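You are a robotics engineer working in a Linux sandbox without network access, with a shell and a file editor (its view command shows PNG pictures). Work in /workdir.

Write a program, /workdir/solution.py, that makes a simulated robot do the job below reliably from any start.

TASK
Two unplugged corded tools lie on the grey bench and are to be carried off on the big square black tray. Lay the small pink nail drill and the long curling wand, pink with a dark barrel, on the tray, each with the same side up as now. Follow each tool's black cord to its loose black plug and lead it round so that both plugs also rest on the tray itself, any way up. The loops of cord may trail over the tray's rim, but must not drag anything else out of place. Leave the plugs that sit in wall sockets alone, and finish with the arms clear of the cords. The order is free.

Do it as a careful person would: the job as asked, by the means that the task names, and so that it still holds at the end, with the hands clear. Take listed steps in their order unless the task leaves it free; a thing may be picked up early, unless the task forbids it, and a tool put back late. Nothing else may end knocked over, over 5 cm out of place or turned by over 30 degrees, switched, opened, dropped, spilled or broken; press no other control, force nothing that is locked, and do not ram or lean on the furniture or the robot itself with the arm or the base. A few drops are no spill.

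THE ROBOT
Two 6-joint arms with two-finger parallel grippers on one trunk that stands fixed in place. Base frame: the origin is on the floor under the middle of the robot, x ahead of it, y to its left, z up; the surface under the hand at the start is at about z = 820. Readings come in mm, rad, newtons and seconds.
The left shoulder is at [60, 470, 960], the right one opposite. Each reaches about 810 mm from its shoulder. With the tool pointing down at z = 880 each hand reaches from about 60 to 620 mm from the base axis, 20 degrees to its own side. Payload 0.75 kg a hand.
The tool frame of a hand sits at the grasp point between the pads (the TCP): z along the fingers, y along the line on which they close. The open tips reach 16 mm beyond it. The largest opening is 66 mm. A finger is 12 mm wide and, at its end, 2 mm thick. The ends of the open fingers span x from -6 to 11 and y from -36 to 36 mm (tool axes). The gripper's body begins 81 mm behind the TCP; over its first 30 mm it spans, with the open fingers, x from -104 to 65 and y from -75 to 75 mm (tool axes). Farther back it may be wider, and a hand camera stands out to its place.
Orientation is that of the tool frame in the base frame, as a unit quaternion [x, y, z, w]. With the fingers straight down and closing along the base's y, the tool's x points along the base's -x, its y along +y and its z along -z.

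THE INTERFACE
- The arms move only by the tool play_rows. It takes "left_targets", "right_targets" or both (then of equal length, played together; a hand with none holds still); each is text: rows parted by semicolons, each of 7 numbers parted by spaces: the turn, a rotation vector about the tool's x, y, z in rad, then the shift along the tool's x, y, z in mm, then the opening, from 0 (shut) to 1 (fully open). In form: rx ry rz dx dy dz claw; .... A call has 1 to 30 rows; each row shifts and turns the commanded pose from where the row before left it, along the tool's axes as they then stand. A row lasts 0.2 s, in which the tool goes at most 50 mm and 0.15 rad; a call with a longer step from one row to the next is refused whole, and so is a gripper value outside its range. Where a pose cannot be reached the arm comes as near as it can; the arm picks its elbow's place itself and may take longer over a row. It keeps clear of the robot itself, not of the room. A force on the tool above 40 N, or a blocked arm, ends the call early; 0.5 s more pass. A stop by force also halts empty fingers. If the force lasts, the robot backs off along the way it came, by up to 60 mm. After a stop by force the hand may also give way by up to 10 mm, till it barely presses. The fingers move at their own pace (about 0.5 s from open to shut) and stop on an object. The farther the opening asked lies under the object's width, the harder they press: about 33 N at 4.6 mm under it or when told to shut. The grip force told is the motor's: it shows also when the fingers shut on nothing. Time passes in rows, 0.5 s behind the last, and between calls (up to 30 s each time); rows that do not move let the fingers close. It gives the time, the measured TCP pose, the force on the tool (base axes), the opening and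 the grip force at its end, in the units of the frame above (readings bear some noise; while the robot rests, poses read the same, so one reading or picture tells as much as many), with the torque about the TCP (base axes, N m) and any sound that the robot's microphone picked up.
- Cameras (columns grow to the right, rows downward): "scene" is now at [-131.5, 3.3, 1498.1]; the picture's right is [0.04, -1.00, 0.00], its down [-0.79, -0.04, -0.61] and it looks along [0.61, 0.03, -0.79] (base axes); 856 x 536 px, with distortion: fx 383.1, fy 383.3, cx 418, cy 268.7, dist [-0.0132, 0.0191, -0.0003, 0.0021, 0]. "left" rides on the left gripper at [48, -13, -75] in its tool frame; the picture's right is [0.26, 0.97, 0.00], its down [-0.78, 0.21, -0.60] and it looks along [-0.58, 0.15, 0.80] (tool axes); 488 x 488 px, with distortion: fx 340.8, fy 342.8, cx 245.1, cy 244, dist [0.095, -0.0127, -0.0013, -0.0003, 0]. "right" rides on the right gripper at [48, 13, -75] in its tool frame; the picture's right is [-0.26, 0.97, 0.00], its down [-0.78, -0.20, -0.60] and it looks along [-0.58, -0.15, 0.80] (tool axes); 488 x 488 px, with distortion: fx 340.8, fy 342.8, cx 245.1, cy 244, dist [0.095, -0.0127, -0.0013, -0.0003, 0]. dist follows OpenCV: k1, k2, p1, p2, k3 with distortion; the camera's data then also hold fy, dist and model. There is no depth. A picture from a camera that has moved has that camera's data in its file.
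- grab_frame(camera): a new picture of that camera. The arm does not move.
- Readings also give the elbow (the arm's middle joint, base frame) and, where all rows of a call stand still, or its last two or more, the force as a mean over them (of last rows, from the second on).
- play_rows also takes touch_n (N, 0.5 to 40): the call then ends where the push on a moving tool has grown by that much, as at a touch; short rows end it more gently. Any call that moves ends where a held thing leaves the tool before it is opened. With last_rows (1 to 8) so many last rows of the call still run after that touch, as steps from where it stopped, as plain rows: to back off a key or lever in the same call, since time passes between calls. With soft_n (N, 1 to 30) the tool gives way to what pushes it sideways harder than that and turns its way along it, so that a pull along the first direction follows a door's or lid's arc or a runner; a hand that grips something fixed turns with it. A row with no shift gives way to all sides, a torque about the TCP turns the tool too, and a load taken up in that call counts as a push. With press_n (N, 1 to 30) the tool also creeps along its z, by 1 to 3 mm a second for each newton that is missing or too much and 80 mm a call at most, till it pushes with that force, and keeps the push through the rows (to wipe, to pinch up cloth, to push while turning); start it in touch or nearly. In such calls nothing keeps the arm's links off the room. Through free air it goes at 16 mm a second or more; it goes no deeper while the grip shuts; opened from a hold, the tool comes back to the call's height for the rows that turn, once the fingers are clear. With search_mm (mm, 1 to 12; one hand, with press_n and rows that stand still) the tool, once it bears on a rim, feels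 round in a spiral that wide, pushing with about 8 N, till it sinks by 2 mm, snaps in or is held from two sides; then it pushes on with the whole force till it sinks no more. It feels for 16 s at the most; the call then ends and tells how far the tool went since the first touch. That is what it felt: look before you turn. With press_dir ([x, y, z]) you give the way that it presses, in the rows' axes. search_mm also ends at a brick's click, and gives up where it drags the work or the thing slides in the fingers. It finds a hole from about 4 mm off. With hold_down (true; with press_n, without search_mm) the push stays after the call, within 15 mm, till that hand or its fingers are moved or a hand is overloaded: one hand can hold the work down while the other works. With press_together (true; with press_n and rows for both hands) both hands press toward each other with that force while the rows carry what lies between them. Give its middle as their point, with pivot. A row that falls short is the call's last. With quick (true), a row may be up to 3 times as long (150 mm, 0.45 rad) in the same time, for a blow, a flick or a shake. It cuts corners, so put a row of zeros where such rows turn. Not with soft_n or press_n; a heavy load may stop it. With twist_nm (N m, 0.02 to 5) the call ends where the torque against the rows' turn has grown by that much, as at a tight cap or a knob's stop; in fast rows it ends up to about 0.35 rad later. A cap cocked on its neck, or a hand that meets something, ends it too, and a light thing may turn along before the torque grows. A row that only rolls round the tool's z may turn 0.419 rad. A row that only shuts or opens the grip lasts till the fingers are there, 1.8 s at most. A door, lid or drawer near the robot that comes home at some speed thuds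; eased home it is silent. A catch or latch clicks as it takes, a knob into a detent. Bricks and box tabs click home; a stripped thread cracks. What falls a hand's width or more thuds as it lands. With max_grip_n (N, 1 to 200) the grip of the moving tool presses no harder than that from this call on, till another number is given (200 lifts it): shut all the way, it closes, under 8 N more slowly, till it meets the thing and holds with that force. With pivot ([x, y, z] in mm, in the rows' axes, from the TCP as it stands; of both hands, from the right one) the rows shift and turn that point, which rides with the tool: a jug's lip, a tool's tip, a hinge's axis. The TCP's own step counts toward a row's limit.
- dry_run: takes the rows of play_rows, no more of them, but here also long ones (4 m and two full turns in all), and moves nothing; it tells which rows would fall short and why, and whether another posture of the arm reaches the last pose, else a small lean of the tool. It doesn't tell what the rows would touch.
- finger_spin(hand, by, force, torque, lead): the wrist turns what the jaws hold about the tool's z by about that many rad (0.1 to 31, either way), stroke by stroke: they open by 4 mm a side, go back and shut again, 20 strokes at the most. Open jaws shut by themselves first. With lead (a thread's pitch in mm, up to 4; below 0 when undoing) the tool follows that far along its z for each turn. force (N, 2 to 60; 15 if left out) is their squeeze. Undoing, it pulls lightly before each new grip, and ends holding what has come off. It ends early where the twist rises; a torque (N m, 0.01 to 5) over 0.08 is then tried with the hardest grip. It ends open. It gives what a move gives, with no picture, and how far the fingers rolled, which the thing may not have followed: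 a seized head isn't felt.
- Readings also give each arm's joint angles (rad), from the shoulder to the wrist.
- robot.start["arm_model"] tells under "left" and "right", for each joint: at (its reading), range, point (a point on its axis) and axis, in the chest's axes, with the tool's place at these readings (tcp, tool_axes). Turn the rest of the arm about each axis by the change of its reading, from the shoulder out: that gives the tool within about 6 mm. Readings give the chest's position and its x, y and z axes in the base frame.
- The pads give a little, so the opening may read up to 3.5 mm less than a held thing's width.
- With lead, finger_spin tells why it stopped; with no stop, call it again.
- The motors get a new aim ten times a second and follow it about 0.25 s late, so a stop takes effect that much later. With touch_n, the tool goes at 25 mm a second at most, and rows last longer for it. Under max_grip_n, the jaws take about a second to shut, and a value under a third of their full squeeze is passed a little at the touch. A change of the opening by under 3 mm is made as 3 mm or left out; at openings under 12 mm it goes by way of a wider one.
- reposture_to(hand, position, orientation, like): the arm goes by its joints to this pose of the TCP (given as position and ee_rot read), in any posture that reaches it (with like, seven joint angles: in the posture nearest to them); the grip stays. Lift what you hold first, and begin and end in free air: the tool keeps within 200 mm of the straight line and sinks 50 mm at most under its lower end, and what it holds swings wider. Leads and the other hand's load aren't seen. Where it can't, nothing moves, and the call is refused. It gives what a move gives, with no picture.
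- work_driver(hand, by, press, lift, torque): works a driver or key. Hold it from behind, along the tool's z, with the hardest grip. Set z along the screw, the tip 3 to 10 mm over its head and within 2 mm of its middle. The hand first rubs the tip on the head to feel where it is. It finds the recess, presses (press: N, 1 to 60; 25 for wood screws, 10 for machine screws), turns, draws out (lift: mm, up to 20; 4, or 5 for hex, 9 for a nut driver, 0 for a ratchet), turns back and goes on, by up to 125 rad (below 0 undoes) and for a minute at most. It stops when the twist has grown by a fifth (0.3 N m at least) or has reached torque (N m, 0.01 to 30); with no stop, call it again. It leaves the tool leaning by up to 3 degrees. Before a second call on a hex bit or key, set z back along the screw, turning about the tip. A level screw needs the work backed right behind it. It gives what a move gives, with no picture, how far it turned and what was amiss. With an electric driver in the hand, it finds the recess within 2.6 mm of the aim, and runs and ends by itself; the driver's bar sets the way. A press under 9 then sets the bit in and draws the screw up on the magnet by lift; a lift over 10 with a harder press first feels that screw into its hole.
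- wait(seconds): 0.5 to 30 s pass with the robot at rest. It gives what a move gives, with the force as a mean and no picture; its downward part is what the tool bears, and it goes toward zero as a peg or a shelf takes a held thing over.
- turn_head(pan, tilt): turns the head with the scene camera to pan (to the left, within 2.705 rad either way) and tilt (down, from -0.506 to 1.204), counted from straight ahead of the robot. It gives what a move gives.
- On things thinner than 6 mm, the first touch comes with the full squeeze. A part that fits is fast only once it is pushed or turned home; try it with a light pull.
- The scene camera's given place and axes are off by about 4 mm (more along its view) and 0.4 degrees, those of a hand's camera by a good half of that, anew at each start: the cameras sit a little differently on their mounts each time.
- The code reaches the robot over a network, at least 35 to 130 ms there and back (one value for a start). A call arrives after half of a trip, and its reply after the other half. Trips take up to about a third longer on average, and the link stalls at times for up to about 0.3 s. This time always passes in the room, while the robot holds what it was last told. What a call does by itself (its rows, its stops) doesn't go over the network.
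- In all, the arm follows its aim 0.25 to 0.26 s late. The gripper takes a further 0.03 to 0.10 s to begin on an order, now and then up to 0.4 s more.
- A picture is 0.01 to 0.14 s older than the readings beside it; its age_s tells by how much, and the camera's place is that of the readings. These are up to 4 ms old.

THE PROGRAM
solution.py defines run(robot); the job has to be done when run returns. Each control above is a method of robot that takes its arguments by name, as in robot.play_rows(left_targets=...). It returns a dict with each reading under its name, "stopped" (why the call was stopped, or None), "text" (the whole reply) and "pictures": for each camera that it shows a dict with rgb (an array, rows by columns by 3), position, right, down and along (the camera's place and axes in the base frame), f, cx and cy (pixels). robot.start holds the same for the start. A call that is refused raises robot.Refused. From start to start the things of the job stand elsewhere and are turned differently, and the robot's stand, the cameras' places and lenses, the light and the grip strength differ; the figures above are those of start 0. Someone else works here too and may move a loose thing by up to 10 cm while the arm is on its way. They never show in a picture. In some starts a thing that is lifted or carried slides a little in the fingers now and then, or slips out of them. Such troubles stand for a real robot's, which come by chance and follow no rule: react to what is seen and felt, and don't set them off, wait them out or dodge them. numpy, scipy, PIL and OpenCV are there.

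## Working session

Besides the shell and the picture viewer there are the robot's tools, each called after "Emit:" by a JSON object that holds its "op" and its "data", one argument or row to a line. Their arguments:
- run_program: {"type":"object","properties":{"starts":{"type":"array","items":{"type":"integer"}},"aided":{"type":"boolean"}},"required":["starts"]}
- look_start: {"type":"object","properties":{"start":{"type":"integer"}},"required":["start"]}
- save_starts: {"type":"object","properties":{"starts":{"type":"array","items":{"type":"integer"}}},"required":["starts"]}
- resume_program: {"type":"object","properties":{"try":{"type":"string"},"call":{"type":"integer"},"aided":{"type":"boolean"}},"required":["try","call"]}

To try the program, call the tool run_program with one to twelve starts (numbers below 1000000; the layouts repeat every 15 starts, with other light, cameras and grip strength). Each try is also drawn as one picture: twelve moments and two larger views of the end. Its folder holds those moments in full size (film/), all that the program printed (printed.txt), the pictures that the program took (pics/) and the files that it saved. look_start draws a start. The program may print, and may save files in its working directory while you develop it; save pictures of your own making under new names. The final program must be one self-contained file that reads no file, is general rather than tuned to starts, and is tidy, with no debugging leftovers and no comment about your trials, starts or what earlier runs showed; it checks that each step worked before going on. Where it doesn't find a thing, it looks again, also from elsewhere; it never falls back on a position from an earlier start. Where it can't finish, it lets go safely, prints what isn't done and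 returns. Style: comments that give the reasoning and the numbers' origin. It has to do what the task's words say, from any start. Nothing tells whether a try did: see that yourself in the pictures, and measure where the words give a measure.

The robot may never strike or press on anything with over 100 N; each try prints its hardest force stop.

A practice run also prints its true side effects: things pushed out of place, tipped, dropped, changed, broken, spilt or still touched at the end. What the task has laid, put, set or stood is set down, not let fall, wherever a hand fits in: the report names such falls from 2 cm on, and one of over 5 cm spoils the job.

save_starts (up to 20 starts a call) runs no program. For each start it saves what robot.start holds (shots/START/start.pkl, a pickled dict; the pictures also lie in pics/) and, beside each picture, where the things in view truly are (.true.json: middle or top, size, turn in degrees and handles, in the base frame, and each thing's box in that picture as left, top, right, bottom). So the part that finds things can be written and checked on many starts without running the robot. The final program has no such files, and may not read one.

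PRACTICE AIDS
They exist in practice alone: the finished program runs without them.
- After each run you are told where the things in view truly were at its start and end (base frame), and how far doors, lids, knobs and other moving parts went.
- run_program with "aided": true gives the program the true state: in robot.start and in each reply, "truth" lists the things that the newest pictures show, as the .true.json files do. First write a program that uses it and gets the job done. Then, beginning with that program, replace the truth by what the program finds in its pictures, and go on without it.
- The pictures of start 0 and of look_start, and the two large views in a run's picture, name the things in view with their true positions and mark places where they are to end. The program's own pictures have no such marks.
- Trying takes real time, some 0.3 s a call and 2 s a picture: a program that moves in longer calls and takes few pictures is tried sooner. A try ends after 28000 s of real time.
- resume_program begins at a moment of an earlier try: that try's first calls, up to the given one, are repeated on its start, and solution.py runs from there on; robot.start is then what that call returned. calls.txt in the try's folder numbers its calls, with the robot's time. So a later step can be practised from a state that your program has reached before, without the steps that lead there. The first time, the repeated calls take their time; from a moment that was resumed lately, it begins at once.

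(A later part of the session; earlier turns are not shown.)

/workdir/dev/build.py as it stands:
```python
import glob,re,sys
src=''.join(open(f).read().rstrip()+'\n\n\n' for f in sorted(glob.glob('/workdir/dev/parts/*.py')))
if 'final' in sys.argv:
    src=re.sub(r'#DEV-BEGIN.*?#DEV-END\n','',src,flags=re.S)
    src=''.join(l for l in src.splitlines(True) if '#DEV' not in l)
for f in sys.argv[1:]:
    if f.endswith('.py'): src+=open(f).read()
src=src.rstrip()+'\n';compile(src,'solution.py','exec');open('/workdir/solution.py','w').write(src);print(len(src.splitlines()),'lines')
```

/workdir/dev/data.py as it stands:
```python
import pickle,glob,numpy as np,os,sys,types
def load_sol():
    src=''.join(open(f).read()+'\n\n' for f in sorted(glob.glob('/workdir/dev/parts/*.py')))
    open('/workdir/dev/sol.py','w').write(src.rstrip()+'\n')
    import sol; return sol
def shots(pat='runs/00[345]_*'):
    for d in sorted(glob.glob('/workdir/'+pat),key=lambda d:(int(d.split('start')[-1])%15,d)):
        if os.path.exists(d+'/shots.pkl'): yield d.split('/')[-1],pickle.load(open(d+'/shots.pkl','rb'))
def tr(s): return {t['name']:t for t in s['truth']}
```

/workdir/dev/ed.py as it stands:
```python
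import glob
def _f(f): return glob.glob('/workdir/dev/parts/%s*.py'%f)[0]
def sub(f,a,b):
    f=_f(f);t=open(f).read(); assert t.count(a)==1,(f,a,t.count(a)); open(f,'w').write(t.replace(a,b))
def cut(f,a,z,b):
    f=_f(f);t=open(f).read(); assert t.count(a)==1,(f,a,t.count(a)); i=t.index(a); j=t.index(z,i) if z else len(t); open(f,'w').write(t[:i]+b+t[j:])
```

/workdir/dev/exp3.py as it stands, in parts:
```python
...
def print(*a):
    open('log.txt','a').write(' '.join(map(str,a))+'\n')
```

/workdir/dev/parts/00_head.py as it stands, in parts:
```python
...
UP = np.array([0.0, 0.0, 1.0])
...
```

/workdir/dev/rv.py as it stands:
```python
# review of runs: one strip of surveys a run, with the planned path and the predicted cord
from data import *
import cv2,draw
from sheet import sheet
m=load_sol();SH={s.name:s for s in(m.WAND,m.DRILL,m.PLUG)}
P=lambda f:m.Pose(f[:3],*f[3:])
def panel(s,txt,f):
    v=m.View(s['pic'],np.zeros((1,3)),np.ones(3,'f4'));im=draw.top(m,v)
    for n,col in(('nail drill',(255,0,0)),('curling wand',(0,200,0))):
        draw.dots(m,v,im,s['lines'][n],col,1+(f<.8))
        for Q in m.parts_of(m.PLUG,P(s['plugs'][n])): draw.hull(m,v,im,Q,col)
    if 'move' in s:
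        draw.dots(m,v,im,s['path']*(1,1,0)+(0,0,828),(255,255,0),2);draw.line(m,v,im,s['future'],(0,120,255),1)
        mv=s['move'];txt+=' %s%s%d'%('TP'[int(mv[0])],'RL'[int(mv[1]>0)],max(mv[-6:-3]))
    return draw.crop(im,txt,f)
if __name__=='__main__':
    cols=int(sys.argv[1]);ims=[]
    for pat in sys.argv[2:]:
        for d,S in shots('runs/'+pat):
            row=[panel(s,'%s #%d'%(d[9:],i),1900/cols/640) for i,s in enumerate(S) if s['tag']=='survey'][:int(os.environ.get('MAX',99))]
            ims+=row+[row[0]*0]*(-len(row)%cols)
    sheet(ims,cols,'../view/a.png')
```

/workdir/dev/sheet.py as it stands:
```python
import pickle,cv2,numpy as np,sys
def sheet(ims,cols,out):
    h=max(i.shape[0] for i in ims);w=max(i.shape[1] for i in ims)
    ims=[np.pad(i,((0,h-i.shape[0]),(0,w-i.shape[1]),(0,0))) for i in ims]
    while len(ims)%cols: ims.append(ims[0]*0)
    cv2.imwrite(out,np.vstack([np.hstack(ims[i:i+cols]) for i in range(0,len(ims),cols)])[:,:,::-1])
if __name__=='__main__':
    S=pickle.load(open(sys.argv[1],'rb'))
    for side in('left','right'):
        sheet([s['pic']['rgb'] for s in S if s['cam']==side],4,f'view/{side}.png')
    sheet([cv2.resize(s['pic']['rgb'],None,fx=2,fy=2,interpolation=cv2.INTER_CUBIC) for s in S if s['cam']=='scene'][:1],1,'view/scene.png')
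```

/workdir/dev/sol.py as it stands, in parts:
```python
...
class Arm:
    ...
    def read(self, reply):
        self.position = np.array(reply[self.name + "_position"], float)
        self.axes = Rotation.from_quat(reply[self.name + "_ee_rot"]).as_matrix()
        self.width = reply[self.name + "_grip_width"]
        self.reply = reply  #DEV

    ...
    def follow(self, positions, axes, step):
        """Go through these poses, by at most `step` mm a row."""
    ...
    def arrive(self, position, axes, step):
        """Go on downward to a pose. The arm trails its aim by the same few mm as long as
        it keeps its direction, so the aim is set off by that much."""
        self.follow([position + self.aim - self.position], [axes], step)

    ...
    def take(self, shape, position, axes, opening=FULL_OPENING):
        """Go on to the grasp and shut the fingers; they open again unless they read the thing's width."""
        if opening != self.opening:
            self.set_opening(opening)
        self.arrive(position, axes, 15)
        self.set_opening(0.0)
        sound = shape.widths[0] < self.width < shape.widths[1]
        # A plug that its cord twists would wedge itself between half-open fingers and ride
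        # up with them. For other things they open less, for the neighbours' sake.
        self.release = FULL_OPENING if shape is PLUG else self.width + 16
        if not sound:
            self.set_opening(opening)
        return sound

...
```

```bash
cd /workdir/dev; cp -r parts parts_bak17; grep -n -B7 -A4 'stopped' ../runs/035_start214/log.txt | sed 's/  */ /g' | cut -c1-230; cat ends.py; python ends.py '035*'
```

```text
234- left 421.50 [279. 434. 964.] [-1.4 0.2 0.1] F [1.8, 0.9, -9.8] w 66.10 q [ 0.15 -0.4 0. 2.29 0.02 1.26 -1.49] 
235- left 422.30 [279. 434. 934.] [ 2.4 -1.5 11.1] F [1.1, -0.6, 6.8] w 66.10 q [ 0.15 -0.38 0. 2.35 0.02 1.16 -1.48] 
236-clip close 42 [ 5.74 -7.01 2. 0. 0. 0. ]
237- left 424.10 [281. 403. 868.] [ 3.6 -1.1 11.9] F [2.2, 2.0, 7.1] w 66.10 q [ 0.28 -0.21 0. 2.45 0.02 0.88 -1.36] 
238-clip close 43 [ 5.66 -2.69 1. 0.02 0. 0. ]
239- left 425.70 [281. 403. 868.] [ 2.9 -1.6 10.5] F [0.7, 0.6, 7.7] w 28.00 q [ 0.28 -0.21 0. 2.45 0.02 0.88 -1.35] 
240- left 427.10 [280. 408. 823.] [ 3.9 -4.3 13.3] F [0.7, -1.3, 25.1] w 28.70 q [ 0.28 -0.08 0. 2.52 0.02 0.69 -1.36] 
241: left 428.00 [280. 408. 823.] [ 0.4 -4.1 13.1] F [-0.4, 0.8, 0.1] w 22.00 q [ 0.29 -0.09 0. 2.52 0.01 0.7 -1.34] stopped in row 1 (left hand): the force on the tool passed its limit at 61 N (the readings are from after the sto
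242-STOPPED
243- left 429.90 [281. 404. 836.] [ 0.4 -0.6 0.6] F [3.8, -2.6, 0.4] w 66.10 q [ 0.28 -0.09 0. 2.52 0.02 0.7 -1.36] 
244- left 431.90 [280. 404. 971.] [-3.6 2.3 -7.6] F [0.6, -0.2, -9.9] w 66.10 q [ 0.27 -0.38 0. 2.28 0.02 1.26 -1.36] 
245- left 434.90 [ 320. 470. 1120.] [-1.5 2. -3.3] F [-10.1, -0.8, -10.9] w 66.10 q [-0.01 -0.31 0. 1.71 0.01 1.76 -0.02] 
--
256- left 446.30 [276. 434. 964.] [-3.5 1.4 -6.2] F [1.1, 0.5, -10.0] w 66.10 q [ 0.15 -0.4 0. 2.32 0.01 1.25 -1.51] 
257- left 447.10 [276. 434. 934.] [ 0. -0.1 4.2] F [0.2, 0.2, 7.4] w 66.10 q [ 0.15 -0.38 0. 2.37 0.01 1.15 -1.51] 
258-clip close 46 [ 5.24 -6.5 2. 0. 0. 0. ]
259- left 448.90 [279. 403. 875.] [-0.4 -0.1 3.3] F [1.6, 0.9, 7.7] w 66.10 q [ 0.29 -0.21 0. 2.46 0.01 0.89 -1.38] 
260-clip close 47 [ 5.56 -2.22 0.5 0.02 0. 0. ]
261- left 450.60 [279. 403. 875.] [-0.4 -1. 2.3] F [2.2, -1.7, 7.9] w 28.00 q [ 0.29 -0.21 0. 2.46 0.01 0.89 -1.37] 
262- left 451.80 [280. 408. 831.] [ 0.2 -0.6 4.7] F [-0.4, -0.7, 23.5] w 28.30 q [ 0.27 -0.09 0. 2.52 0.01 0.7 -1.38] 
263: left 452.60 [280. 408. 831.] [-1.8 -1.3 5. ] F [-2.5, -1.1, -0.8] w 23.10 q [ 0.27 -0.09 0. 2.52 0.01 0.71 -1.39] stopped in row 1 (left hand): the force on the tool passed its limit at 56 N (the readings are from after the s
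264-STOPPED
265- left 454.30 [278. 407. 836.] [0.1 0.7 0.1] F [4.5, -1.0, -0.5] w 66.10 q [ 0.27 -0.09 0. 2.52 0.01 0.71 -1.39] 
266- left 456.40 [278. 408. 971.] [-3.9 0.6 -9.3] F [0.2, -1.4, -9.9] w 66.10 q [ 0.27 -0.38 0. 2.29 0.01 1.26 -1.39] 
267- left 459.50 [ 320. 470. 1120.] [-3. -1.5 -1.9] F [-11.1, 0.6, -11.5] w 66.10 q [ 0.01 -0.32 0. 1.71 -0. 1.76 0.01] 
from data import *
import cv2
from sheet import sheet
from rv import m,P
ims=[]
for pat in sys.argv[1:]:
  for d,S in shots('runs/'+pat):
    s=[s for s in S if s['cam']=='scene'][-1];v=m.View(s['pic'],np.zeros((1,3)),np.ones(3,'f4'));c=np.array(tr(s)['serving tray']['centre']) if s.get('truth') else s['tray'][:3]
    u,w=v.project(c).astype(int);r=int(s['pic']['f']*.34);im=(255*(s['pic']['rgb']/255)**.7).astype('u1')[max(w-r*3//4,0):w+r*3//4,u-r:u+r]
    im=cv2.resize(im,(632,474),interpolation=cv2.INTER_CUBIC);cv2.putText(im,d[9:],(2,18),0,.7,(255,0,0),2);ims.append(im)
if os.environ.get('X'): ims.append(cv2.resize(next(shots('runs/016_start128'))[1][0]['pic']['rgb'][130:430,220:620],(632,474),interpolation=cv2.INTER_CUBIC))
sheet(ims,3,'../view/a.png')
```

View /workdir/view/a.png

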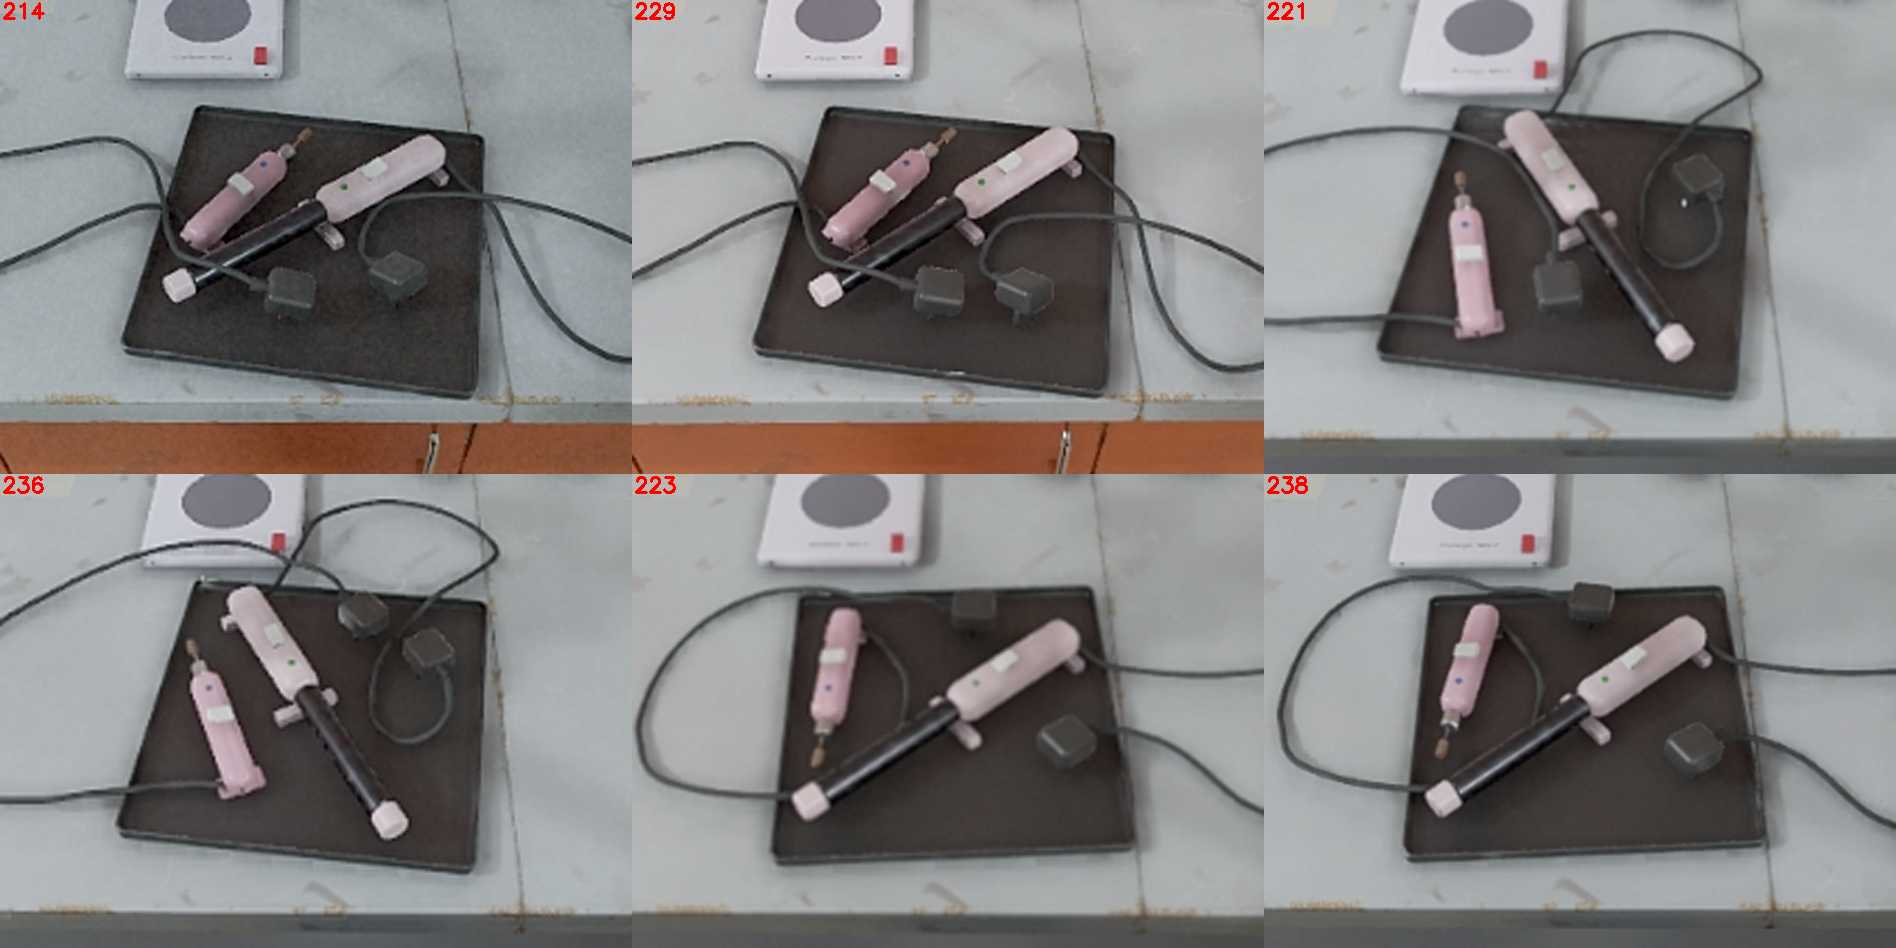

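```bash
cd /workdir/dev && cat > t45.py <<'E'
import re,glob,sys,numpy as np
def row(l):
    g=re.findall(r'\[([^\]]*)\]',l)
    if ' w ' not in l or len(g)<3: return None
    f=lambda s:np.array([float(x) for x in s.replace(',',' ').split()])
    return f(g[0]),f(g[1]),f(g[2]),float(l.split(' w ')[1].split()[0]),'stopped' in l
for pat in sys.argv[1:]:
  for f in sorted(glob.glob('../runs/%s/log.txt'%pat)):
    R=[row(l) for l in open(f)]
    for a,b,c,d in zip(R,R[1:],R[2:],R[3:]):
        if a and b and c and 26.5<a[3]<29.5 and 26<b[3]<30 and c[3]<25 and a[0][2]-b[0][2]>25:
            print(f[8:20],b[0][:2],'dz %.1f %.1f'%(b[1][2]-a[1][2],c[1][2]-b[1][2]),'Fz',a[2][2],b[2][2],c[2][2],'w',c[3],d and d[3],'STOP'*c[4])
E
python t45.py '035*' '029*'
```

```text
035_start214 [492. 463.] dz 4.1 -0.1 Fz 3.4 16.5 15.6 w 11.9 11.9 
035_start214 [467. 473.] dz 4.4 -0.1 Fz 6.4 13.4 15.4 w 11.9 11.9 
035_start214 [300. 251.] dz 4.0 -0.2 Fz 5.3 19.9 19.5 w 11.9 11.9 
035_start214 [440. 410.] dz 4.6 -0.2 Fz 6.2 14.6 13.2 w 11.9 11.9 
035_start214 [280. 408.] dz 2.8 -0.2 Fz 7.7 25.1 0.1 w 22.0 None STOP
035_start214 [280. 408.] dz 2.4 0.3 Fz 7.9 23.5 -0.8 w 23.1 None STOP
035_start214 [275. 408.] dz 2.3 -0.5 Fz 7.1 7.9 18.0 w 11.9 11.9 
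035_start214 [305. 242.] dz 3.1 -0.4 Fz 4.8 17.8 15.6 w 11.9 11.9 
035_start221 [480. 602.] dz 2.5 0.1 Fz 3.9 9.9 7.4 w 11.8 11.8 
035_start221 [509. 601.] dz 2.8 -0.3 Fz 0.6 4.6 5.7 w 11.8 11.8 
035_start221 [456. 620.] dz 1.6 -0.1 Fz 5.5 10.1 10.1 w 11.8 11.8 
035_start223 [462. 387.] dz 2.5 0.0 Fz 5.3 9.3 7.0 w 11.8 11.8 
035_start223 [380. 387.] dz 2.3 -0.2 Fz 4.6 13.3 9.5 w 12.0 11.8 
035_start223 [476. 319.] dz 2.6 -0.2 Fz 3.7 11.3 11.6 w 12.0 11.8 
035_start223 [506. 511.] dz 3.2 0.0 Fz 1.7 7.0 7.7 w 12.0 11.8 
035_start223 [424. 356.] dz 2.9 -0.5 Fz 3.4 6.1 4.6 w 11.8 11.8 
035_start223 [413. 362.] dz 3.0 -0.4 Fz 3.9 13.1 9.9 w 12.0 12.0 
035_start223 [490. 517.] dz 2.8 -0.2 Fz 5.7 9.5 13.2 w 12.0 11.8 
035_start229 [483. 467.] dz 2.1 -0.2 Fz 5.5 9.4 11.6 w 12.0 11.8 
035_start229 [479. 475.] dz 0.9 -0.5 Fz 6.2 6.3 8.8 w 12.0 11.8 
035_start229 [306. 672.] dz 2.0 -0.2 Fz 6.2 9.8 8.8 w 12.0 11.8 
035_start229 [437. 685.] dz 1.4 -0.2 Fz 6.5 8.1 7.3 w 12.0 11.8 
035_start236 [481. 609.] dz 2.7 -0.6 Fz 1.5 5.2 6.9 w 11.8 11.8 
035_start236 [510. 604.] dz 1.8 0.0 Fz 5.9 8.0 8.2 w 11.8 11.8 
035_start236 [455. 616.] dz 3.4 0.1 Fz 5.9 11.6 7.0 w 11.8 11.8 
035_start238 [464. 393.] dz 2.5 0.3 Fz 2.2 11.8 7.0 w 11.8 11.8 
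035_start238 [510. 496.] dz 3.5 -0.3 Fz 1.3 5.4 10.7 w 11.8 11.8 
035_start238 [440. 612.] dz 2.9 -0.2 Fz 5.7 16.4 14.5 w 11.8 11.8 
035_start238 [496. 516.] dz 2.6 -0.2 Fz 5.2 12.8 15.6 w 11.8 11.8 
029_start208 [536. 238.] dz 7.8 -0.3 Fz 4.0 9.2 7.6 w 13.3 12.6 
029_start208 [474. 196.] dz 0.0 -0.2 Fz 4.2 5.3 3.8 w 11.9 11.9 
029_start208 [512. 617.] dz 15.6 0.0 Fz 0.9 19.6 17.2 w 10.1 9.7 
029_start208 [498. 520.] dz 3.2 -0.5 Fz 1.4 5.2 8.3 w 13.3 13.3 
029_start208 [369. 569.] dz 0.7 -0.2 Fz 6.0 8.1 4.6 w 12.2 12.2 
029_start208 [284. 505.] dz 0.2 -0.3 Fz 7.4 12.4 12.1 w 11.9 11.9 
```

```bash
cd /workdir/dev && cat > e1.py <<'E'
from ed import *
sub('80','''        self.width = reply[self.name + "_grip_width"]
''','''        self.width, self.force = reply[self.name + "_grip_width"], reply[self.name + "_force"]
''')
sub('80','''        self.arrive(position, axes, 15)
''','''        self.arrive(position, axes, 15)
        if self.force[2] > 12:      # friction alone reads up to 8 N; fingertips that press would jam
            self.follow([self.aim + 5 * UP], [axes], 5)
''')
E
python e1.py; python build.py
```

```text
2335 lines
```

Emit:
{"op": "run_program", "data": {
  "starts": [210,215,218,217,220,213,224]
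}}

```text
start 210: the program ran to its end; ended at 220 s after 73 calls; force stops 0; side effects: none; picture: runs/036_start210/film.png
truly, at the start (base frame, mm): nail drill middle [411.0, 229.0, 834.0], turned 179.0 degrees; serving tray middle [397.0, -1.0, 827.0], turned -95.0 degrees; curling wand middle [479.0, -266.0, 841.0], turned -89.0 degrees; curling wand plug middle [330.0, -431.0, 841.0], turned -161.0 degrees; nail drill plug middle [457.0, 355.0, 843.0], turned 157.0 degrees; nail drill bit middle [314.0, 230.0, 834.0], turned to -0.0 degrees (shut 0.0, open 360.0); nail drill switch middle [415.0, 230.0, 851.0], turned to -12.0 degrees (shut -12.0, open 12.0); nail drill cord middle [334.0, 294.0, 834.0]; curling wand switch middle [548.0, -265.0, 865.0], turned to -12.0 degrees (shut -12.0, open 12.0); colour mixer paddle middle [662.0, 105.0, 1083.0], turned to 0.0 degrees (shut 0.0, open 360.0); colour mixer switch middle [604.0, 43.0, 841.0], turned to -12.0 degrees (shut -12.0, open 12.0); curling wand cord middle [546.0, -421.0, 839.0]
truly, at the end (base frame, mm): nail drill middle [311.0, 38.0, 838.0], turned 68.0 degrees; serving tray middle [397.0, -1.0, 827.0], turned -95.0 degrees; curling wand middle [380.0, -10.0, 845.0], turned -52.0 degrees; curling wand plug middle [447.0, -77.0, 845.0], turned -146.0 degrees; nail drill plug middle [392.0, 88.0, 845.0], turned -11.0 degrees; sectioning clip lever middle [478.0, 447.0, 832.0], turned to -0.0 degrees (shut 0.0, open 30.0); sectioning clip middle [478.0, 447.0, 821.0], turned -94.0 degrees; sectioning clip lever middle [480.0, 555.0, 832.0], turned to -0.0 degrees (shut 0.0, open 30.0); colour scale tare button middle [504.0, -530.0, 839.0], slid to -0.0 (shut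 0.0, open 2.0); sectioning clip lever middle [512.0, 439.0, 832.0], turned to -0.0 degrees (shut 0.0, open 30.0); sectioning clip middle [480.0, 555.0, 821.0], turned -92.0 degrees; sectioning clip lever middle [508.0, 555.0, 832.0], turned to -0.0 degrees (shut 0.0, open 30.0); sectioning clip middle [512.0, 440.0, 821.0], turned -85.0 degrees; sectioning clip middle [508.0, 555.0, 821.0], turned -85.0 degrees; colour scale middle [590.0, -475.0, 829.0], turned -90.0 degrees; nail drill bit middle [348.0, 128.0, 838.0], turned to -0.0 degrees (shut 0.0, open 360.0)
truly, parts that move: nail drill bit turns from 0 (shut) to 360 (open) degrees: -0 at the start, -0 to -0 on the way, -0 at the end; nail drill switch turns from -12 (shut) to 12 (open) degrees: -12 at the start, -12 to -12 on the way, -12 at the end; curling wand switch turns from -12 (shut) to 12 (open) degrees: -12 at the start, -12 to -12 on the way, -12 at the end; colour mixer paddle turns from 0 (shut) to 360 (open) degrees: 0 at the start, 0 to 0 on the way, 0 at the end; colour mixer switch turns from -12 (shut) to 12 (open) degrees: -12 at the start, -12 to -12 on the way, -12 at the end; sectioning clip lever turns from 0 (shut) to 30 (open) degrees: -0 at the start, -0 to -0 on the way, -0 at the end; sectioning clip lever turns from 0 (shut) to 30 (open) degrees: -0 at the start, -0 to -0 on the way, -0 at the end; sectioning clip lever turns from 0 (shut) to 30 (open) degrees: -0 at the start, -0 to -0 on the way, -0 at the end
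Both tools and both plugs lie on the tray.

start 215: the program ran to its end; ended at 264 s after 79 calls; force stops 0; side effects: none; picture: runs/036_start215/film.png
truly, at the start (base frame, mm): nail drill middle [427.0, 368.0, 834.0], turned -37.0 degrees; serving tray middle [419.0, 10.0, 827.0], turned -20.0 degrees; curling wand middle [420.0, -231.0, 841.0], turned 91.0 degrees; curling wand plug middle [490.0, -398.0, 841.0], turned 72.0 degrees; nail drill plug middle [639.0, 341.0, 841.0], turned -18.0 degrees; curling wand switch middle [351.0, -232.0, 865.0], turned to -12.0 degrees (shut -12.0, open 12.0); curling wand cord middle [480.0, -214.0, 841.0]; nail drill switch middle [423.0, 369.0, 851.0], turned to -12.0 degrees (shut -12.0, open 12.0); nail drill bit middle [505.0, 310.0, 834.0], turned to -0.0 degrees (shut 0.0, open 360.0); colour mixer paddle middle [712.0, 155.0, 1083.0], turned to 0.0 degrees (shut 0.0, open 360.0); colour mixer switch middle [654.0, 93.0, 841.0], turned to -12.0 degrees (shut -12.0, open 12.0); nail drill cord middle [488.0, 441.0, 827.0]
truly, at the end (base frame, mm): nail drill middle [477.0, 80.0, 838.0], turned -38.0 degrees; serving tray middle [419.0, 10.0, 827.0], turned -20.0 degrees; curling wand middle [418.0, -3.0, 845.0], turned 20.0 degrees; curling wand plug middle [369.0, -65.0, 846.0], turned -3.0 degrees; nail drill plug middle [336.0, 4.0, 846.0], turned -110.0 degrees; sectioning clip lever middle [531.0, 495.0, 832.0], turned to -0.0 degrees (shut 0.0, open 30.0); sectioning clip middle [531.0, 495.0, 821.0], turned -93.0 degrees; colour scale tare button middle [554.0, -480.0, 839.0], slid to -0.0 (shut 0.0, open 2.0); sectioning clip lever middle [558.0, 495.0, 832.0],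 turned to -0.0 degrees (shut 0.0, open 30.0); sectioning clip lever middle [530.0, 605.0, 832.0], turned to -0.0 degrees (shut 0.0, open 30.0); sectioning clip middle [558.0, 495.0, 821.0], turned -91.0 degrees; sectioning clip middle [530.0, 605.0, 821.0], turned -92.0 degrees; sectioning clip lever middle [558.0, 605.0, 832.0], turned to -0.0 degrees (shut 0.0, open 30.0); sectioning clip middle [558.0, 605.0, 821.0], turned -85.0 degrees; nail drill cord middle [413.0, 191.0, 833.0]; colour scale middle [640.0, -425.0, 829.0], turned -90.0 degrees
truly, parts that move: curling wand switch turns from -12 (shut) to 12 (open) degrees: -12 at the start, -12 to -12 on the way, -12 at the end; nail drill switch turns from -12 (shut) to 12 (open) degrees: -12 at the start, -12 to -12 on the way, -12 at the end; nail drill bit turns from 0 (shut) to 360 (open) degrees: -0 at the start, -0 to -0 on the way, -0 at the end; colour mixer paddle turns from 0 (shut) to 360 (open) degrees: 0 at the start, 0 to 0 on the way, 0 at the end; colour mixer switch turns from -12 (shut) to 12 (open) degrees: -12 at the start, -12 to -12 on the way, -12 at the end; sectioning clip lever turns from 0 (shut) to 30 (open) degrees: -0 at the start, -0 to -0 on the way, -0 at the end; sectioning clip lever turns from 0 (shut) to 30 (open) degrees: -0 at the start, -0 to -0 on the way, -0 at the end; sectioning clip lever turns from 0 (shut) to 30 (open) degrees: -0 at the start, -0 to -0 on the way, -0 at the end
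Both tools and both plugs lie on the tray.

start 218: the program ran to its end; ended at 728 s after 227 calls; force stops 0; side effects: none; picture: runs/036_start218/film.png
truly, at the start (base frame, mm): nail drill middle [367.0, 238.0, 834.0], turned -11.0 degrees; serving tray middle [420.0, 0.0, 827.0], turned 0.0 degrees; curling wand middle [357.0, -197.0, 841.0], turned -91.0 degrees; curling wand plug middle [466.0, -303.0, 841.0], turned -171.0 degrees; nail drill plug middle [613.0, 338.0, 841.0], turned -135.0 degrees; curling wand switch middle [426.0, -199.0, 865.0], turned to -12.0 degrees (shut -12.0, open 12.0); nail drill switch middle [363.0, 238.0, 851.0], turned to -12.0 degrees (shut -12.0, open 12.0); nail drill bit middle [462.0, 219.0, 834.0], turned to 0.0 degrees (shut 0.0, open 360.0); colour mixer switch middle [604.0, 93.0, 841.0], turned to -12.0 degrees (shut -12.0, open 12.0); colour mixer paddle middle [662.0, 155.0, 1083.0], turned to 0.0 degrees (shut 0.0, open 360.0); curling wand cord middle [636.0, -207.0, 828.0]; nail drill cord middle [410.0, 499.0, 831.0]; colour scale tare button middle [504.0, -480.0, 839.0], slid to -0.0 (shut 0.0, open 2.0); sectioning clip lever middle [480.0, 495.0, 832.0], turned to -0.0 degrees (shut 0.0, open 30.0); sectioning clip middle [480.0, 495.0, 821.0], turned -93.0 degrees; colour scale middle [590.0, -425.0, 829.0], turned -90.0 degrees
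truly, at the end (base frame, mm): nail drill middle [425.0, 58.0, 838.0], turned -42.0 degrees; serving tray middle [420.0, 0.0, 827.0], turned 0.0 degrees; curling wand middle [406.0, -16.0, 845.0], turned -132.0 degrees; curling wand plug middle [356.0, -104.0, 845.0], turned 113.0 degrees; nail drill plug middle [479.0, 79.0, 845.0], turned 145.0 degrees; sectioning clip lever middle [476.0, 490.0, 832.0], turned to -0.0 degrees (shut 0.0, open 30.0); sectioning clip middle [476.0, 490.0, 821.0], turned -114.0 degrees; sectioning clip lever middle [462.0, 585.0, 832.0], turned to -0.0 degrees (shut 0.0, open 30.0); colour scale tare button middle [504.0, -480.0, 839.0], slid to -0.0 (shut 0.0, open 2.0); sectioning clip middle [462.0, 585.0, 821.0], turned -95.0 degrees; sectioning clip lever middle [479.0, 591.0, 832.0], turned to -0.0 degrees (shut 0.0, open 30.0); sectioning clip lever middle [522.0, 499.0, 832.0], turned to -0.0 degrees (shut 0.0, open 30.0); sectioning clip middle [479.0, 591.0, 821.0], turned -98.0 degrees; sectioning clip middle [522.0, 499.0, 821.0], turned -91.0 degrees; colour scale middle [590.0, -425.0, 829.0], turned -90.0 degrees; curling wand cord middle [517.0, -253.0, 840.0]
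truly, parts that move: curling wand switch turns from -12 (shut) to 12 (open) degrees: -12 at the start, -12 to -12 on the way, -12 at the end; nail drill switch turns from -12 (shut) to 12 (open) degrees: -12 at the start, -12 to -12 on the way, -12 at the end; nail drill bit turns from 0 (shut) to 360 (open) degrees: 0 at the start, -1.1 to 0 on the way, -1.1 at the end; colour mixer switch turns from -12 (shut) to 12 (open) degrees: -12 at the start, -12 to -12 on the way, -12 at the end; colour mixer paddle turns from 0 (shut) to 360 (open) degrees: 0 at the start, 0 to 0 on the way, 0 at the end; colour scale tare button slides from 0 (shut) to 2 (open) mm: -0 at the start, -0 to -0 on the way, -0 at the end; sectioning clip lever turns from 0 (shut) to 30 (open) degrees: -0 at the start, -0 to -0 on the way, -0 at the end; sectioning clip lever turns from 0 (shut) to 30 (open) degrees: -0 at the start, -0 to -0 on the way, -0 at the end
Both tools and both plugs lie on the tray.

start 217: the program ran to its end; ended at 220 s after 72 calls; force stops 0; side effects: none; picture: runs/036_start217/film.png
truly, at the start (base frame, mm): nail drill middle [394.0, 388.0, 834.0], turned -164.0 degrees; serving tray middle [399.0, 112.0, 827.0], turned 9.0 degrees; curling wand middle [360.0, -282.0, 841.0], turned 52.0 degrees; curling wand plug middle [377.0, -443.0, 841.0], turned 115.0 degrees; nail drill plug middle [543.0, 421.0, 841.0], turned 73.0 degrees; curling wand switch middle [306.0, -239.0, 865.0], turned to -12.0 degrees (shut -12.0, open 12.0); curling wand cord middle [444.0, -192.0, 829.0]; nail drill bit middle [300.0, 361.0, 834.0], turned to -0.0 degrees (shut 0.0, open 360.0); nail drill switch middle [397.0, 390.0, 851.0], turned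 to -12.0 degrees (shut -12.0, open 12.0); nail drill cord middle [592.0, 250.0, 839.0]; colour scale tare button middle [554.0, -430.0, 839.0], slid to -0.0 (shut 0.0, open 2.0)
truly, at the end (base frame, mm): nail drill middle [288.0, 135.0, 838.0], turned -94.0 degrees; serving tray middle [399.0, 111.0, 827.0], turned 9.0 degrees; curling wand middle [380.0, 74.0, 845.0], turned -34.0 degrees; curling wand plug middle [424.0, 12.0, 845.0], turned 8.0 degrees; nail drill plug middle [366.0, 201.0, 845.0], turned 139.0 degrees; sectioning clip lever middle [530.0, 545.0, 832.0], turned to -0.0 degrees (shut 0.0, open 30.0); colour scale tare button middle [554.0, -430.0, 839.0], slid to -0.0 (shut 0.0, open 2.0); sectioning clip middle [530.0, 545.0, 821.0], turned -93.0 degrees; sectioning clip lever middle [558.0, 545.0, 832.0], turned to -0.0 degrees (shut 0.0, open 30.0); sectioning clip middle [558.0, 545.0, 821.0], turned -91.0 degrees; sectioning clip lever middle [530.0, 655.0, 832.0], turned to -0.0 degrees (shut 0.0, open 30.0); sectioning clip middle [530.0, 655.0, 821.0], turned -92.0 degrees; sectioning clip lever middle [558.0, 655.0, 832.0], turned to -0.0 degrees (shut 0.0, open 30.0); sectioning clip middle [558.0, 655.0, 821.0], turned -85.0 degrees; nail drill switch middle [288.0, 139.0, 855.0], turned to -12.0 degrees (shut -12.0, open 12.0); curling wand switch middle [419.0, 132.0, 869.0], turned to -12.0 degrees (shut -12.0, open 12.0)
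truly, parts that move: curling wand switch turns from -12 (shut) to 12 (open) degrees: -12 at the start, -12 to -12 on the way, -12 at the end; nail drill bit turns from 0 (shut) to 360 (open) degrees: -0 at the start, -0 to -0 on the way, 0 at the end; nail drill switch turns from -12 (shut) to 12 (open) degrees: -12 at the start, -12 to -12 on the way, -12 at the end; colour scale tare button slides from 0 (shut) to 2 (open) mm: -0 at the start, -0 to -0 on the way, -0 at the end; sectioning clip lever turns from 0 (shut) to 30 (open) degrees: -0 at the start, -0 to -0 on the way, -0 at the end; sectioning clip lever turns from 0 (shut) to 30 (open) degrees: -0 at the start, -0 to -0 on the way, -0 at the end; sectioning clip lever turns from 0 (shut) to 30 (open) degrees: -0 at the start, -0 to -0 on the way, -0 at the end; sectioning clip lever turns from 0 (shut) to 30 (open) degrees: -0 at the start, -0 to -0 on the way, -0 at the end
Both tools and both plugs lie on the tray.

start 220: the program ran to its end; ended at 328 s after 106 calls; force stops 0; side effects: none; picture: runs/036_start220/film.png
truly, at the start (base frame, mm): nail drill middle [366.0, 445.0, 834.0], turned -108.0 degrees; serving tray middle [443.0, 84.0, 827.0], turned 1.0 degrees; curling wand middle [453.0, -167.0, 841.0], turned -76.0 degrees; curling wand plug middle [442.0, -337.0, 841.0], turned -107.0 degrees; nail drill plug middle [544.0, 456.0, 841.0], turned 13.0 degrees; nail drill bit middle [336.0, 352.0, 834.0], turned to -0.0 degrees (shut 0.0, open 360.0); curling wand switch middle [521.0, -151.0, 865.0], turned to -12.0 degrees (shut -12.0, open 12.0); nail drill cord middle [487.0, 273.0, 833.0]; nail drill switch middle [367.0, 449.0, 851.0], turned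 to -12.0 degrees (shut -12.0, open 12.0); colour mixer paddle middle [712.0, 205.0, 1083.0], turned to 0.0 degrees (shut 0.0, open 360.0)
truly, at the end (base frame, mm): nail drill middle [462.0, 113.0, 841.0], turned -37.0 degrees; serving tray middle [443.0, 84.0, 827.0], turned 1.0 degrees; curling wand middle [429.0, 49.0, 845.0], turned -121.0 degrees; curling wand plug middle [347.0, -13.0, 845.0], turned -155.0 degrees; nail drill plug middle [349.0, 169.0, 845.0], turned 102.0 degrees; sectioning clip lever middle [530.0, 545.0, 832.0], turned to -0.0 degrees (shut 0.0, open 30.0); colour scale tare button middle [554.0, -430.0, 839.0], slid to -0.0 (shut 0.0, open 2.0); sectioning clip middle [530.0, 545.0, 821.0], turned -93.0 degrees; sectioning clip lever middle [558.0, 545.0, 832.0], turned to -0.0 degrees (shut 0.0, open 30.0); sectioning clip middle [558.0, 545.0, 821.0], turned -91.0 degrees; sectioning clip lever middle [530.0, 655.0, 832.0], turned to -0.0 degrees (shut 0.0, open 30.0); sectioning clip middle [530.0, 655.0, 821.0], turned -92.0 degrees; sectioning clip lever middle [558.0, 655.0, 832.0], turned to -0.0 degrees (shut 0.0, open 30.0); sectioning clip middle [558.0, 655.0, 821.0], turned -85.0 degrees; colour scale middle [640.0, -375.0, 829.0], turned -90.0 degrees
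truly, parts that move: nail drill bit turns from 0 (shut) to 360 (open) degrees: -0 at the start, -0 to -0 on the way, 0 at the end; curling wand switch turns from -12 (shut) to 12 (open) degrees: -12 at the start, -12 to -12 on the way, -12 at the end; nail drill switch turns from -12 (shut) to 12 (open) degrees: -12 at the start, -12 to -12 on the way, -12 at the end; colour mixer paddle turns from 0 (shut) to 360 (open) degrees: 0 at the start, 0 to 0 on the way, 0 at the end; sectioning clip lever turns from 0 (shut) to 30 (open) degrees: -0 at the start, -0 to -0 on the way, -0 at the end; sectioning clip lever turns from 0 (shut) to 30 (open) degrees: -0 at the start, -0 to -0 on the way, -0 at the end; sectioning clip lever turns from 0 (shut) to 30 (open) degrees: -0 at the start, -0 to -0 on the way, -0 at the end; sectioning clip lever turns from 0 (shut) to 30 (open) degrees: -0 at the start, -0 to -0 on the way, -0 at the end
Both tools and both plugs lie on the tray.

start 213: the program ran to its end; ended at 321 s after 95 calls; force stops 0; side effects: none; picture: runs/036_start213/film.png
truly, at the start (base frame, mm): nail drill middle [341.0, 296.0, 834.0], turned 92.0 degrees; serving tray middle [439.0, 44.0, 827.0], turned 177.0 degrees; curling wand middle [476.0, -178.0, 841.0], turned -87.0 degrees; curling wand plug middle [471.0, -346.0, 841.0], turned -28.0 degrees; nail drill plug middle [695.0, 342.0, 841.0], turned -94.0 degrees; nail drill switch middle [342.0, 293.0, 851.0], turned to -12.0 degrees (shut -12.0, open 12.0); curling wand switch middle [545.0, -174.0, 865.0], turned to -12.0 degrees (shut -12.0, open 12.0); nail drill bit middle [338.0, 394.0, 834.0], turned to -0.0 degrees (shut 0.0, open 360.0); nail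 drill cord middle [367.0, 419.0, 823.0]; colour mixer paddle middle [712.0, 205.0, 1083.0], turned to 0.0 degrees (shut 0.0, open 360.0); colour scale tare button middle [554.0, -430.0, 839.0], slid to -0.0 (shut 0.0, open 2.0); colour mixer switch middle [654.0, 143.0, 841.0], turned to -12.0 degrees (shut -12.0, open 12.0); colour scale middle [640.0, -375.0, 829.0], turned -90.0 degrees; curling wand cord middle [620.0, -402.0, 830.0]
truly, at the end (base frame, mm): nail drill middle [453.0, 147.0, 845.0], turned 14.0 degrees; serving tray middle [439.0, 44.0, 827.0], turned 177.0 degrees; curling wand middle [430.0, 36.0, 845.0], turned -132.0 degrees; curling wand plug middle [490.0, 94.0, 845.0], turned -73.0 degrees; nail drill plug middle [401.0, -24.0, 844.0], turned -163.0 degrees; sectioning clip lever middle [530.0, 545.0, 832.0], turned to -0.0 degrees (shut 0.0, open 30.0); colour scale tare button middle [554.0, -430.0, 839.0], slid to -0.0 (shut 0.0, open 2.0); sectioning clip middle [530.0, 545.0, 821.0], turned -93.0 degrees; sectioning clip lever middle [558.0, 545.0, 832.0], turned to -0.0 degrees (shut 0.0, open 30.0); sectioning clip middle [558.0, 545.0, 821.0], turned -91.0 degrees; sectioning clip lever middle [530.0, 655.0, 832.0], turned to -0.0 degrees (shut 0.0, open 30.0); sectioning clip middle [530.0, 655.0, 821.0], turned -92.0 degrees; nail drill cord middle [498.0, 229.0, 838.0]; sectioning clip lever middle [558.0, 655.0, 832.0], turned to -0.0 degrees (shut 0.0, open 30.0); sectioning clip middle [558.0, 655.0, 821.0], turned -85.0 degrees; nail drill switch middle [448.0, 145.0, 862.0], turned to -12.0 degrees (shut -12.0, open 12.0)
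truly, parts that move: nail drill switch turns from -12 (shut) to 12 (open) degrees: -12 at the start, -12 to -12 on the way, -12 at the end; curling wand switch turns from -12 (shut) to 12 (open) degrees: -12 at the start, -12 to -12 on the way, -12 at the end; nail drill bit turns from 0 (shut) to 360 (open) degrees: -0 at the start, -0 to -0 on the way, 0 at the end; colour mixer paddle turns from 0 (shut) to 360 (open) degrees: 0 at the start, 0 to 0 on the way, 0 at the end; colour scale tare button slides from 0 (shut) to 2 (open) mm: -0 at the start, -0 to -0 on the way, -0 at the end; colour mixer switch turns from -12 (shut) to 12 (open) degrees: -12 at the start, -12 to -12 on the way, -12 at the end; sectioning clip lever turns from 0 (shut) to 30 (open) degrees: -0 at the start, -0 to -0 on the way, -0 at the end; sectioning clip lever turns from 0 (shut) to 30 (open) degrees: -0 at the start, -0 to -0 on the way, -0 at the end
Both tools and both plugs lie on the tray.

start 224: the program ran to its end; ended at 343 s after 107 calls; force stops 0; side effects: nail drill was let fall 3 cm into its place; picture: runs/036_start224/film.png
truly, at the start (base frame, mm): nail drill middle [353.0, 254.0, 834.0], turned 105.0 degrees; serving tray middle [470.0, 0.0, 827.0], turned 0.0 degrees; curling wand middle [508.0, -273.0, 841.0], turned -84.0 degrees; curling wand plug middle [469.0, -438.0, 841.0], turned 67.0 degrees; nail drill plug middle [544.0, 376.0, 841.0], turned -113.0 degrees; nail drill switch middle [354.0, 251.0, 851.0], turned to -12.0 degrees (shut -12.0, open 12.0); nail drill bit middle [328.0, 348.0, 834.0], turned to -0.0 degrees (shut 0.0, open 360.0); nail drill cord middle [271.0, 364.0, 796.0]; colour mixer switch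 middle [654.0, 93.0, 841.0], turned to -12.0 degrees (shut -12.0, open 12.0); curling wand switch middle [577.0, -266.0, 865.0], turned to -12.0 degrees (shut -12.0, open 12.0); colour mixer paddle middle [712.0, 155.0, 1083.0], turned to 0.0 degrees (shut 0.0, open 360.0)
truly, at the end (base frame, mm): nail drill middle [462.0, 123.0, 838.0], turned 15.0 degrees; serving tray middle [462.0, 10.0, 827.0], turned 2.0 degrees; curling wand middle [455.0, -2.0, 845.0], turned -133.0 degrees; curling wand plug middle [475.0, 59.0, 840.0], turned -25.0 degrees; nail drill plug middle [572.0, 33.0, 843.0], turned 160.0 degrees; sectioning clip lever middle [530.0, 495.0, 832.0], turned to -0.0 degrees (shut 0.0, open 30.0); sectioning clip middle [530.0, 495.0, 821.0], turned -93.0 degrees; colour scale tare button middle [555.0, -481.0, 839.0], slid to -0.0 (shut 0.0, open 2.0); sectioning clip lever middle [558.0, 495.0, 832.0], turned to -0.0 degrees (shut 0.0, open 30.0); sectioning clip lever middle [530.0, 605.0, 832.0], turned to -0.0 degrees (shut 0.0, open 30.0); sectioning clip middle [558.0, 495.0, 821.0], turned -91.0 degrees; sectioning clip middle [530.0, 605.0, 821.0], turned -92.0 degrees; sectioning clip lever middle [558.0, 605.0, 832.0], turned to -0.0 degrees (shut 0.0, open 30.0); sectioning clip middle [558.0, 605.0, 821.0], turned -85.0 degrees; nail drill cord middle [541.0, 272.0, 840.0]; curling wand cord middle [429.0, -166.0, 837.0]
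truly, parts that move: nail drill switch turns from -12 (shut) to 12 (open) degrees: -12 at the start, -12 to -12 on the way, -12 at the end; nail drill bit turns from 0 (shut) to 360 (open) degrees: -0 at the start, -15.4 to -0 on the way, -15.4 at the end; colour mixer switch turns from -12 (shut) to 12 (open) degrees: -12 at the start, -12 to -12 on the way, -12 at the end; curling wand switch turns from -12 (shut) to 12 (open) degrees: -12 at the start, -12 to -12 on the way, -12 at the end; colour mixer paddle turns from 0 (shut) to 360 (open) degrees: 0 at the start, 0 to 0 on the way, 0 at the end; sectioning clip lever turns from 0 (shut) to 30 (open) degrees: -0 at the start, -0 to -0 on the way, -0 at the end; sectioning clip lever turns from 0 (shut) to 30 (open) degrees: -0 at the start, -0 to -0 on the way, -0 at the end; sectioning clip lever turns from 0 (shut) to 30 (open) degrees: -0 at the start, -0 to -0 on the way, -0 at the end
Both tools and both plugs lie on the tray.
```

```bash
cd /workdir/dev; python ends.py '036_start21[358]' '036_start22*' '036_start217'; for s in 224 213; do echo == $s; grep -E 'SURVEY|PLAN|landed|STOP|NO GRASP|roll nail' ../runs/036_start$s/log.txt | cut -c1-90; done
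```

```text
== 224
roll nail drill 0.00 0.38
SURVEY 0 ('curl', 0, 0, 520) ('nail', 0, 0, 120)
PLAN curling wand 16.65 
landed -3.40 [0. 0. 0.]
roll nail drill 0.00 0.39
SURVEY 6 ('curl', 0, 1, 484) ('nail', 0, 0, 120)
PLAN curling wand 6.86 
STOP
roll nail drill 0.00 0.40
SURVEY 9 ('curl', 0, 1, 476) ('nail', 0, 0, 120)
PLAN curling wand 3.56 
landed 4.66 [0. 0. 0.]
roll nail drill 0.00 0.40
roll nail drill 0.00 0.39
roll nail drill 0.00 0.45
roll nail drill 0.00 0.42
SURVEY 16 ('curl', 1, 1, 336) ('nail', 0, 0, 128)
PLAN nail drill 9.64 
landed 2.08 [0. 0. 0.]
roll nail drill -5.00 0.22
SURVEY 20 ('curl', 1, 1, 336) ('nail', 0, 0, 192)
PLAN nail drill 5.33 
landed -1.84 [0. 0. 0.]
roll nail drill 10.00 0.28
SURVEY 24 ('curl', 1, 1, 336) ('nail', 0, 1, 408)
PLAN nail drill 2.22 
STOP
roll nail drill 5.00 0.23
SURVEY 27 ('curl', 1, 1, 336) ('nail', 1, 1, 404)
== 213
roll nail drill 0.00 0.36
SURVEY 0 ('curl', 0, 0, 436) ('nail', 0, 0, 180)
PLAN curling wand 12.46 
landed -3.14 [0. 0. 0.]
roll nail drill 0.00 0.36
SURVEY 6 ('curl', 0, 1, 496) ('nail', 0, 0, 184)
PLAN curling wand 6.51 
landed 27.34 [0. 0. 0.]
landed 23.64 [-16.66  44.21   0.  ]
landed 4.64 [ 25.56 -21.28   0.  ]
roll nail drill -5.00 0.36
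SURVEY 10 ('curl', 0, 1, 560) ('nail', 0, 0, 184)
PLAN curling wand 12.90 
landed 1.80 [0. 0. 0.]
roll nail drill 0.00 0.36
SURVEY 14 ('curl', 1, 1, 320) ('nail', 0, 0, 184)
PLAN nail drill 12.29 
landed -2.41 [0. 0. 0.]
roll nail drill 0.00 0.37
SURVEY 18 ('curl', 1, 1, 320) ('nail', 0, 1, 224)
PLAN nail drill 6.14 
landed 2.79 [0. 0. 0.]
roll nail drill 5.00 0.26
SURVEY 22 ('curl', 1, 1, 320) ('nail', 1, 1, 400)
```

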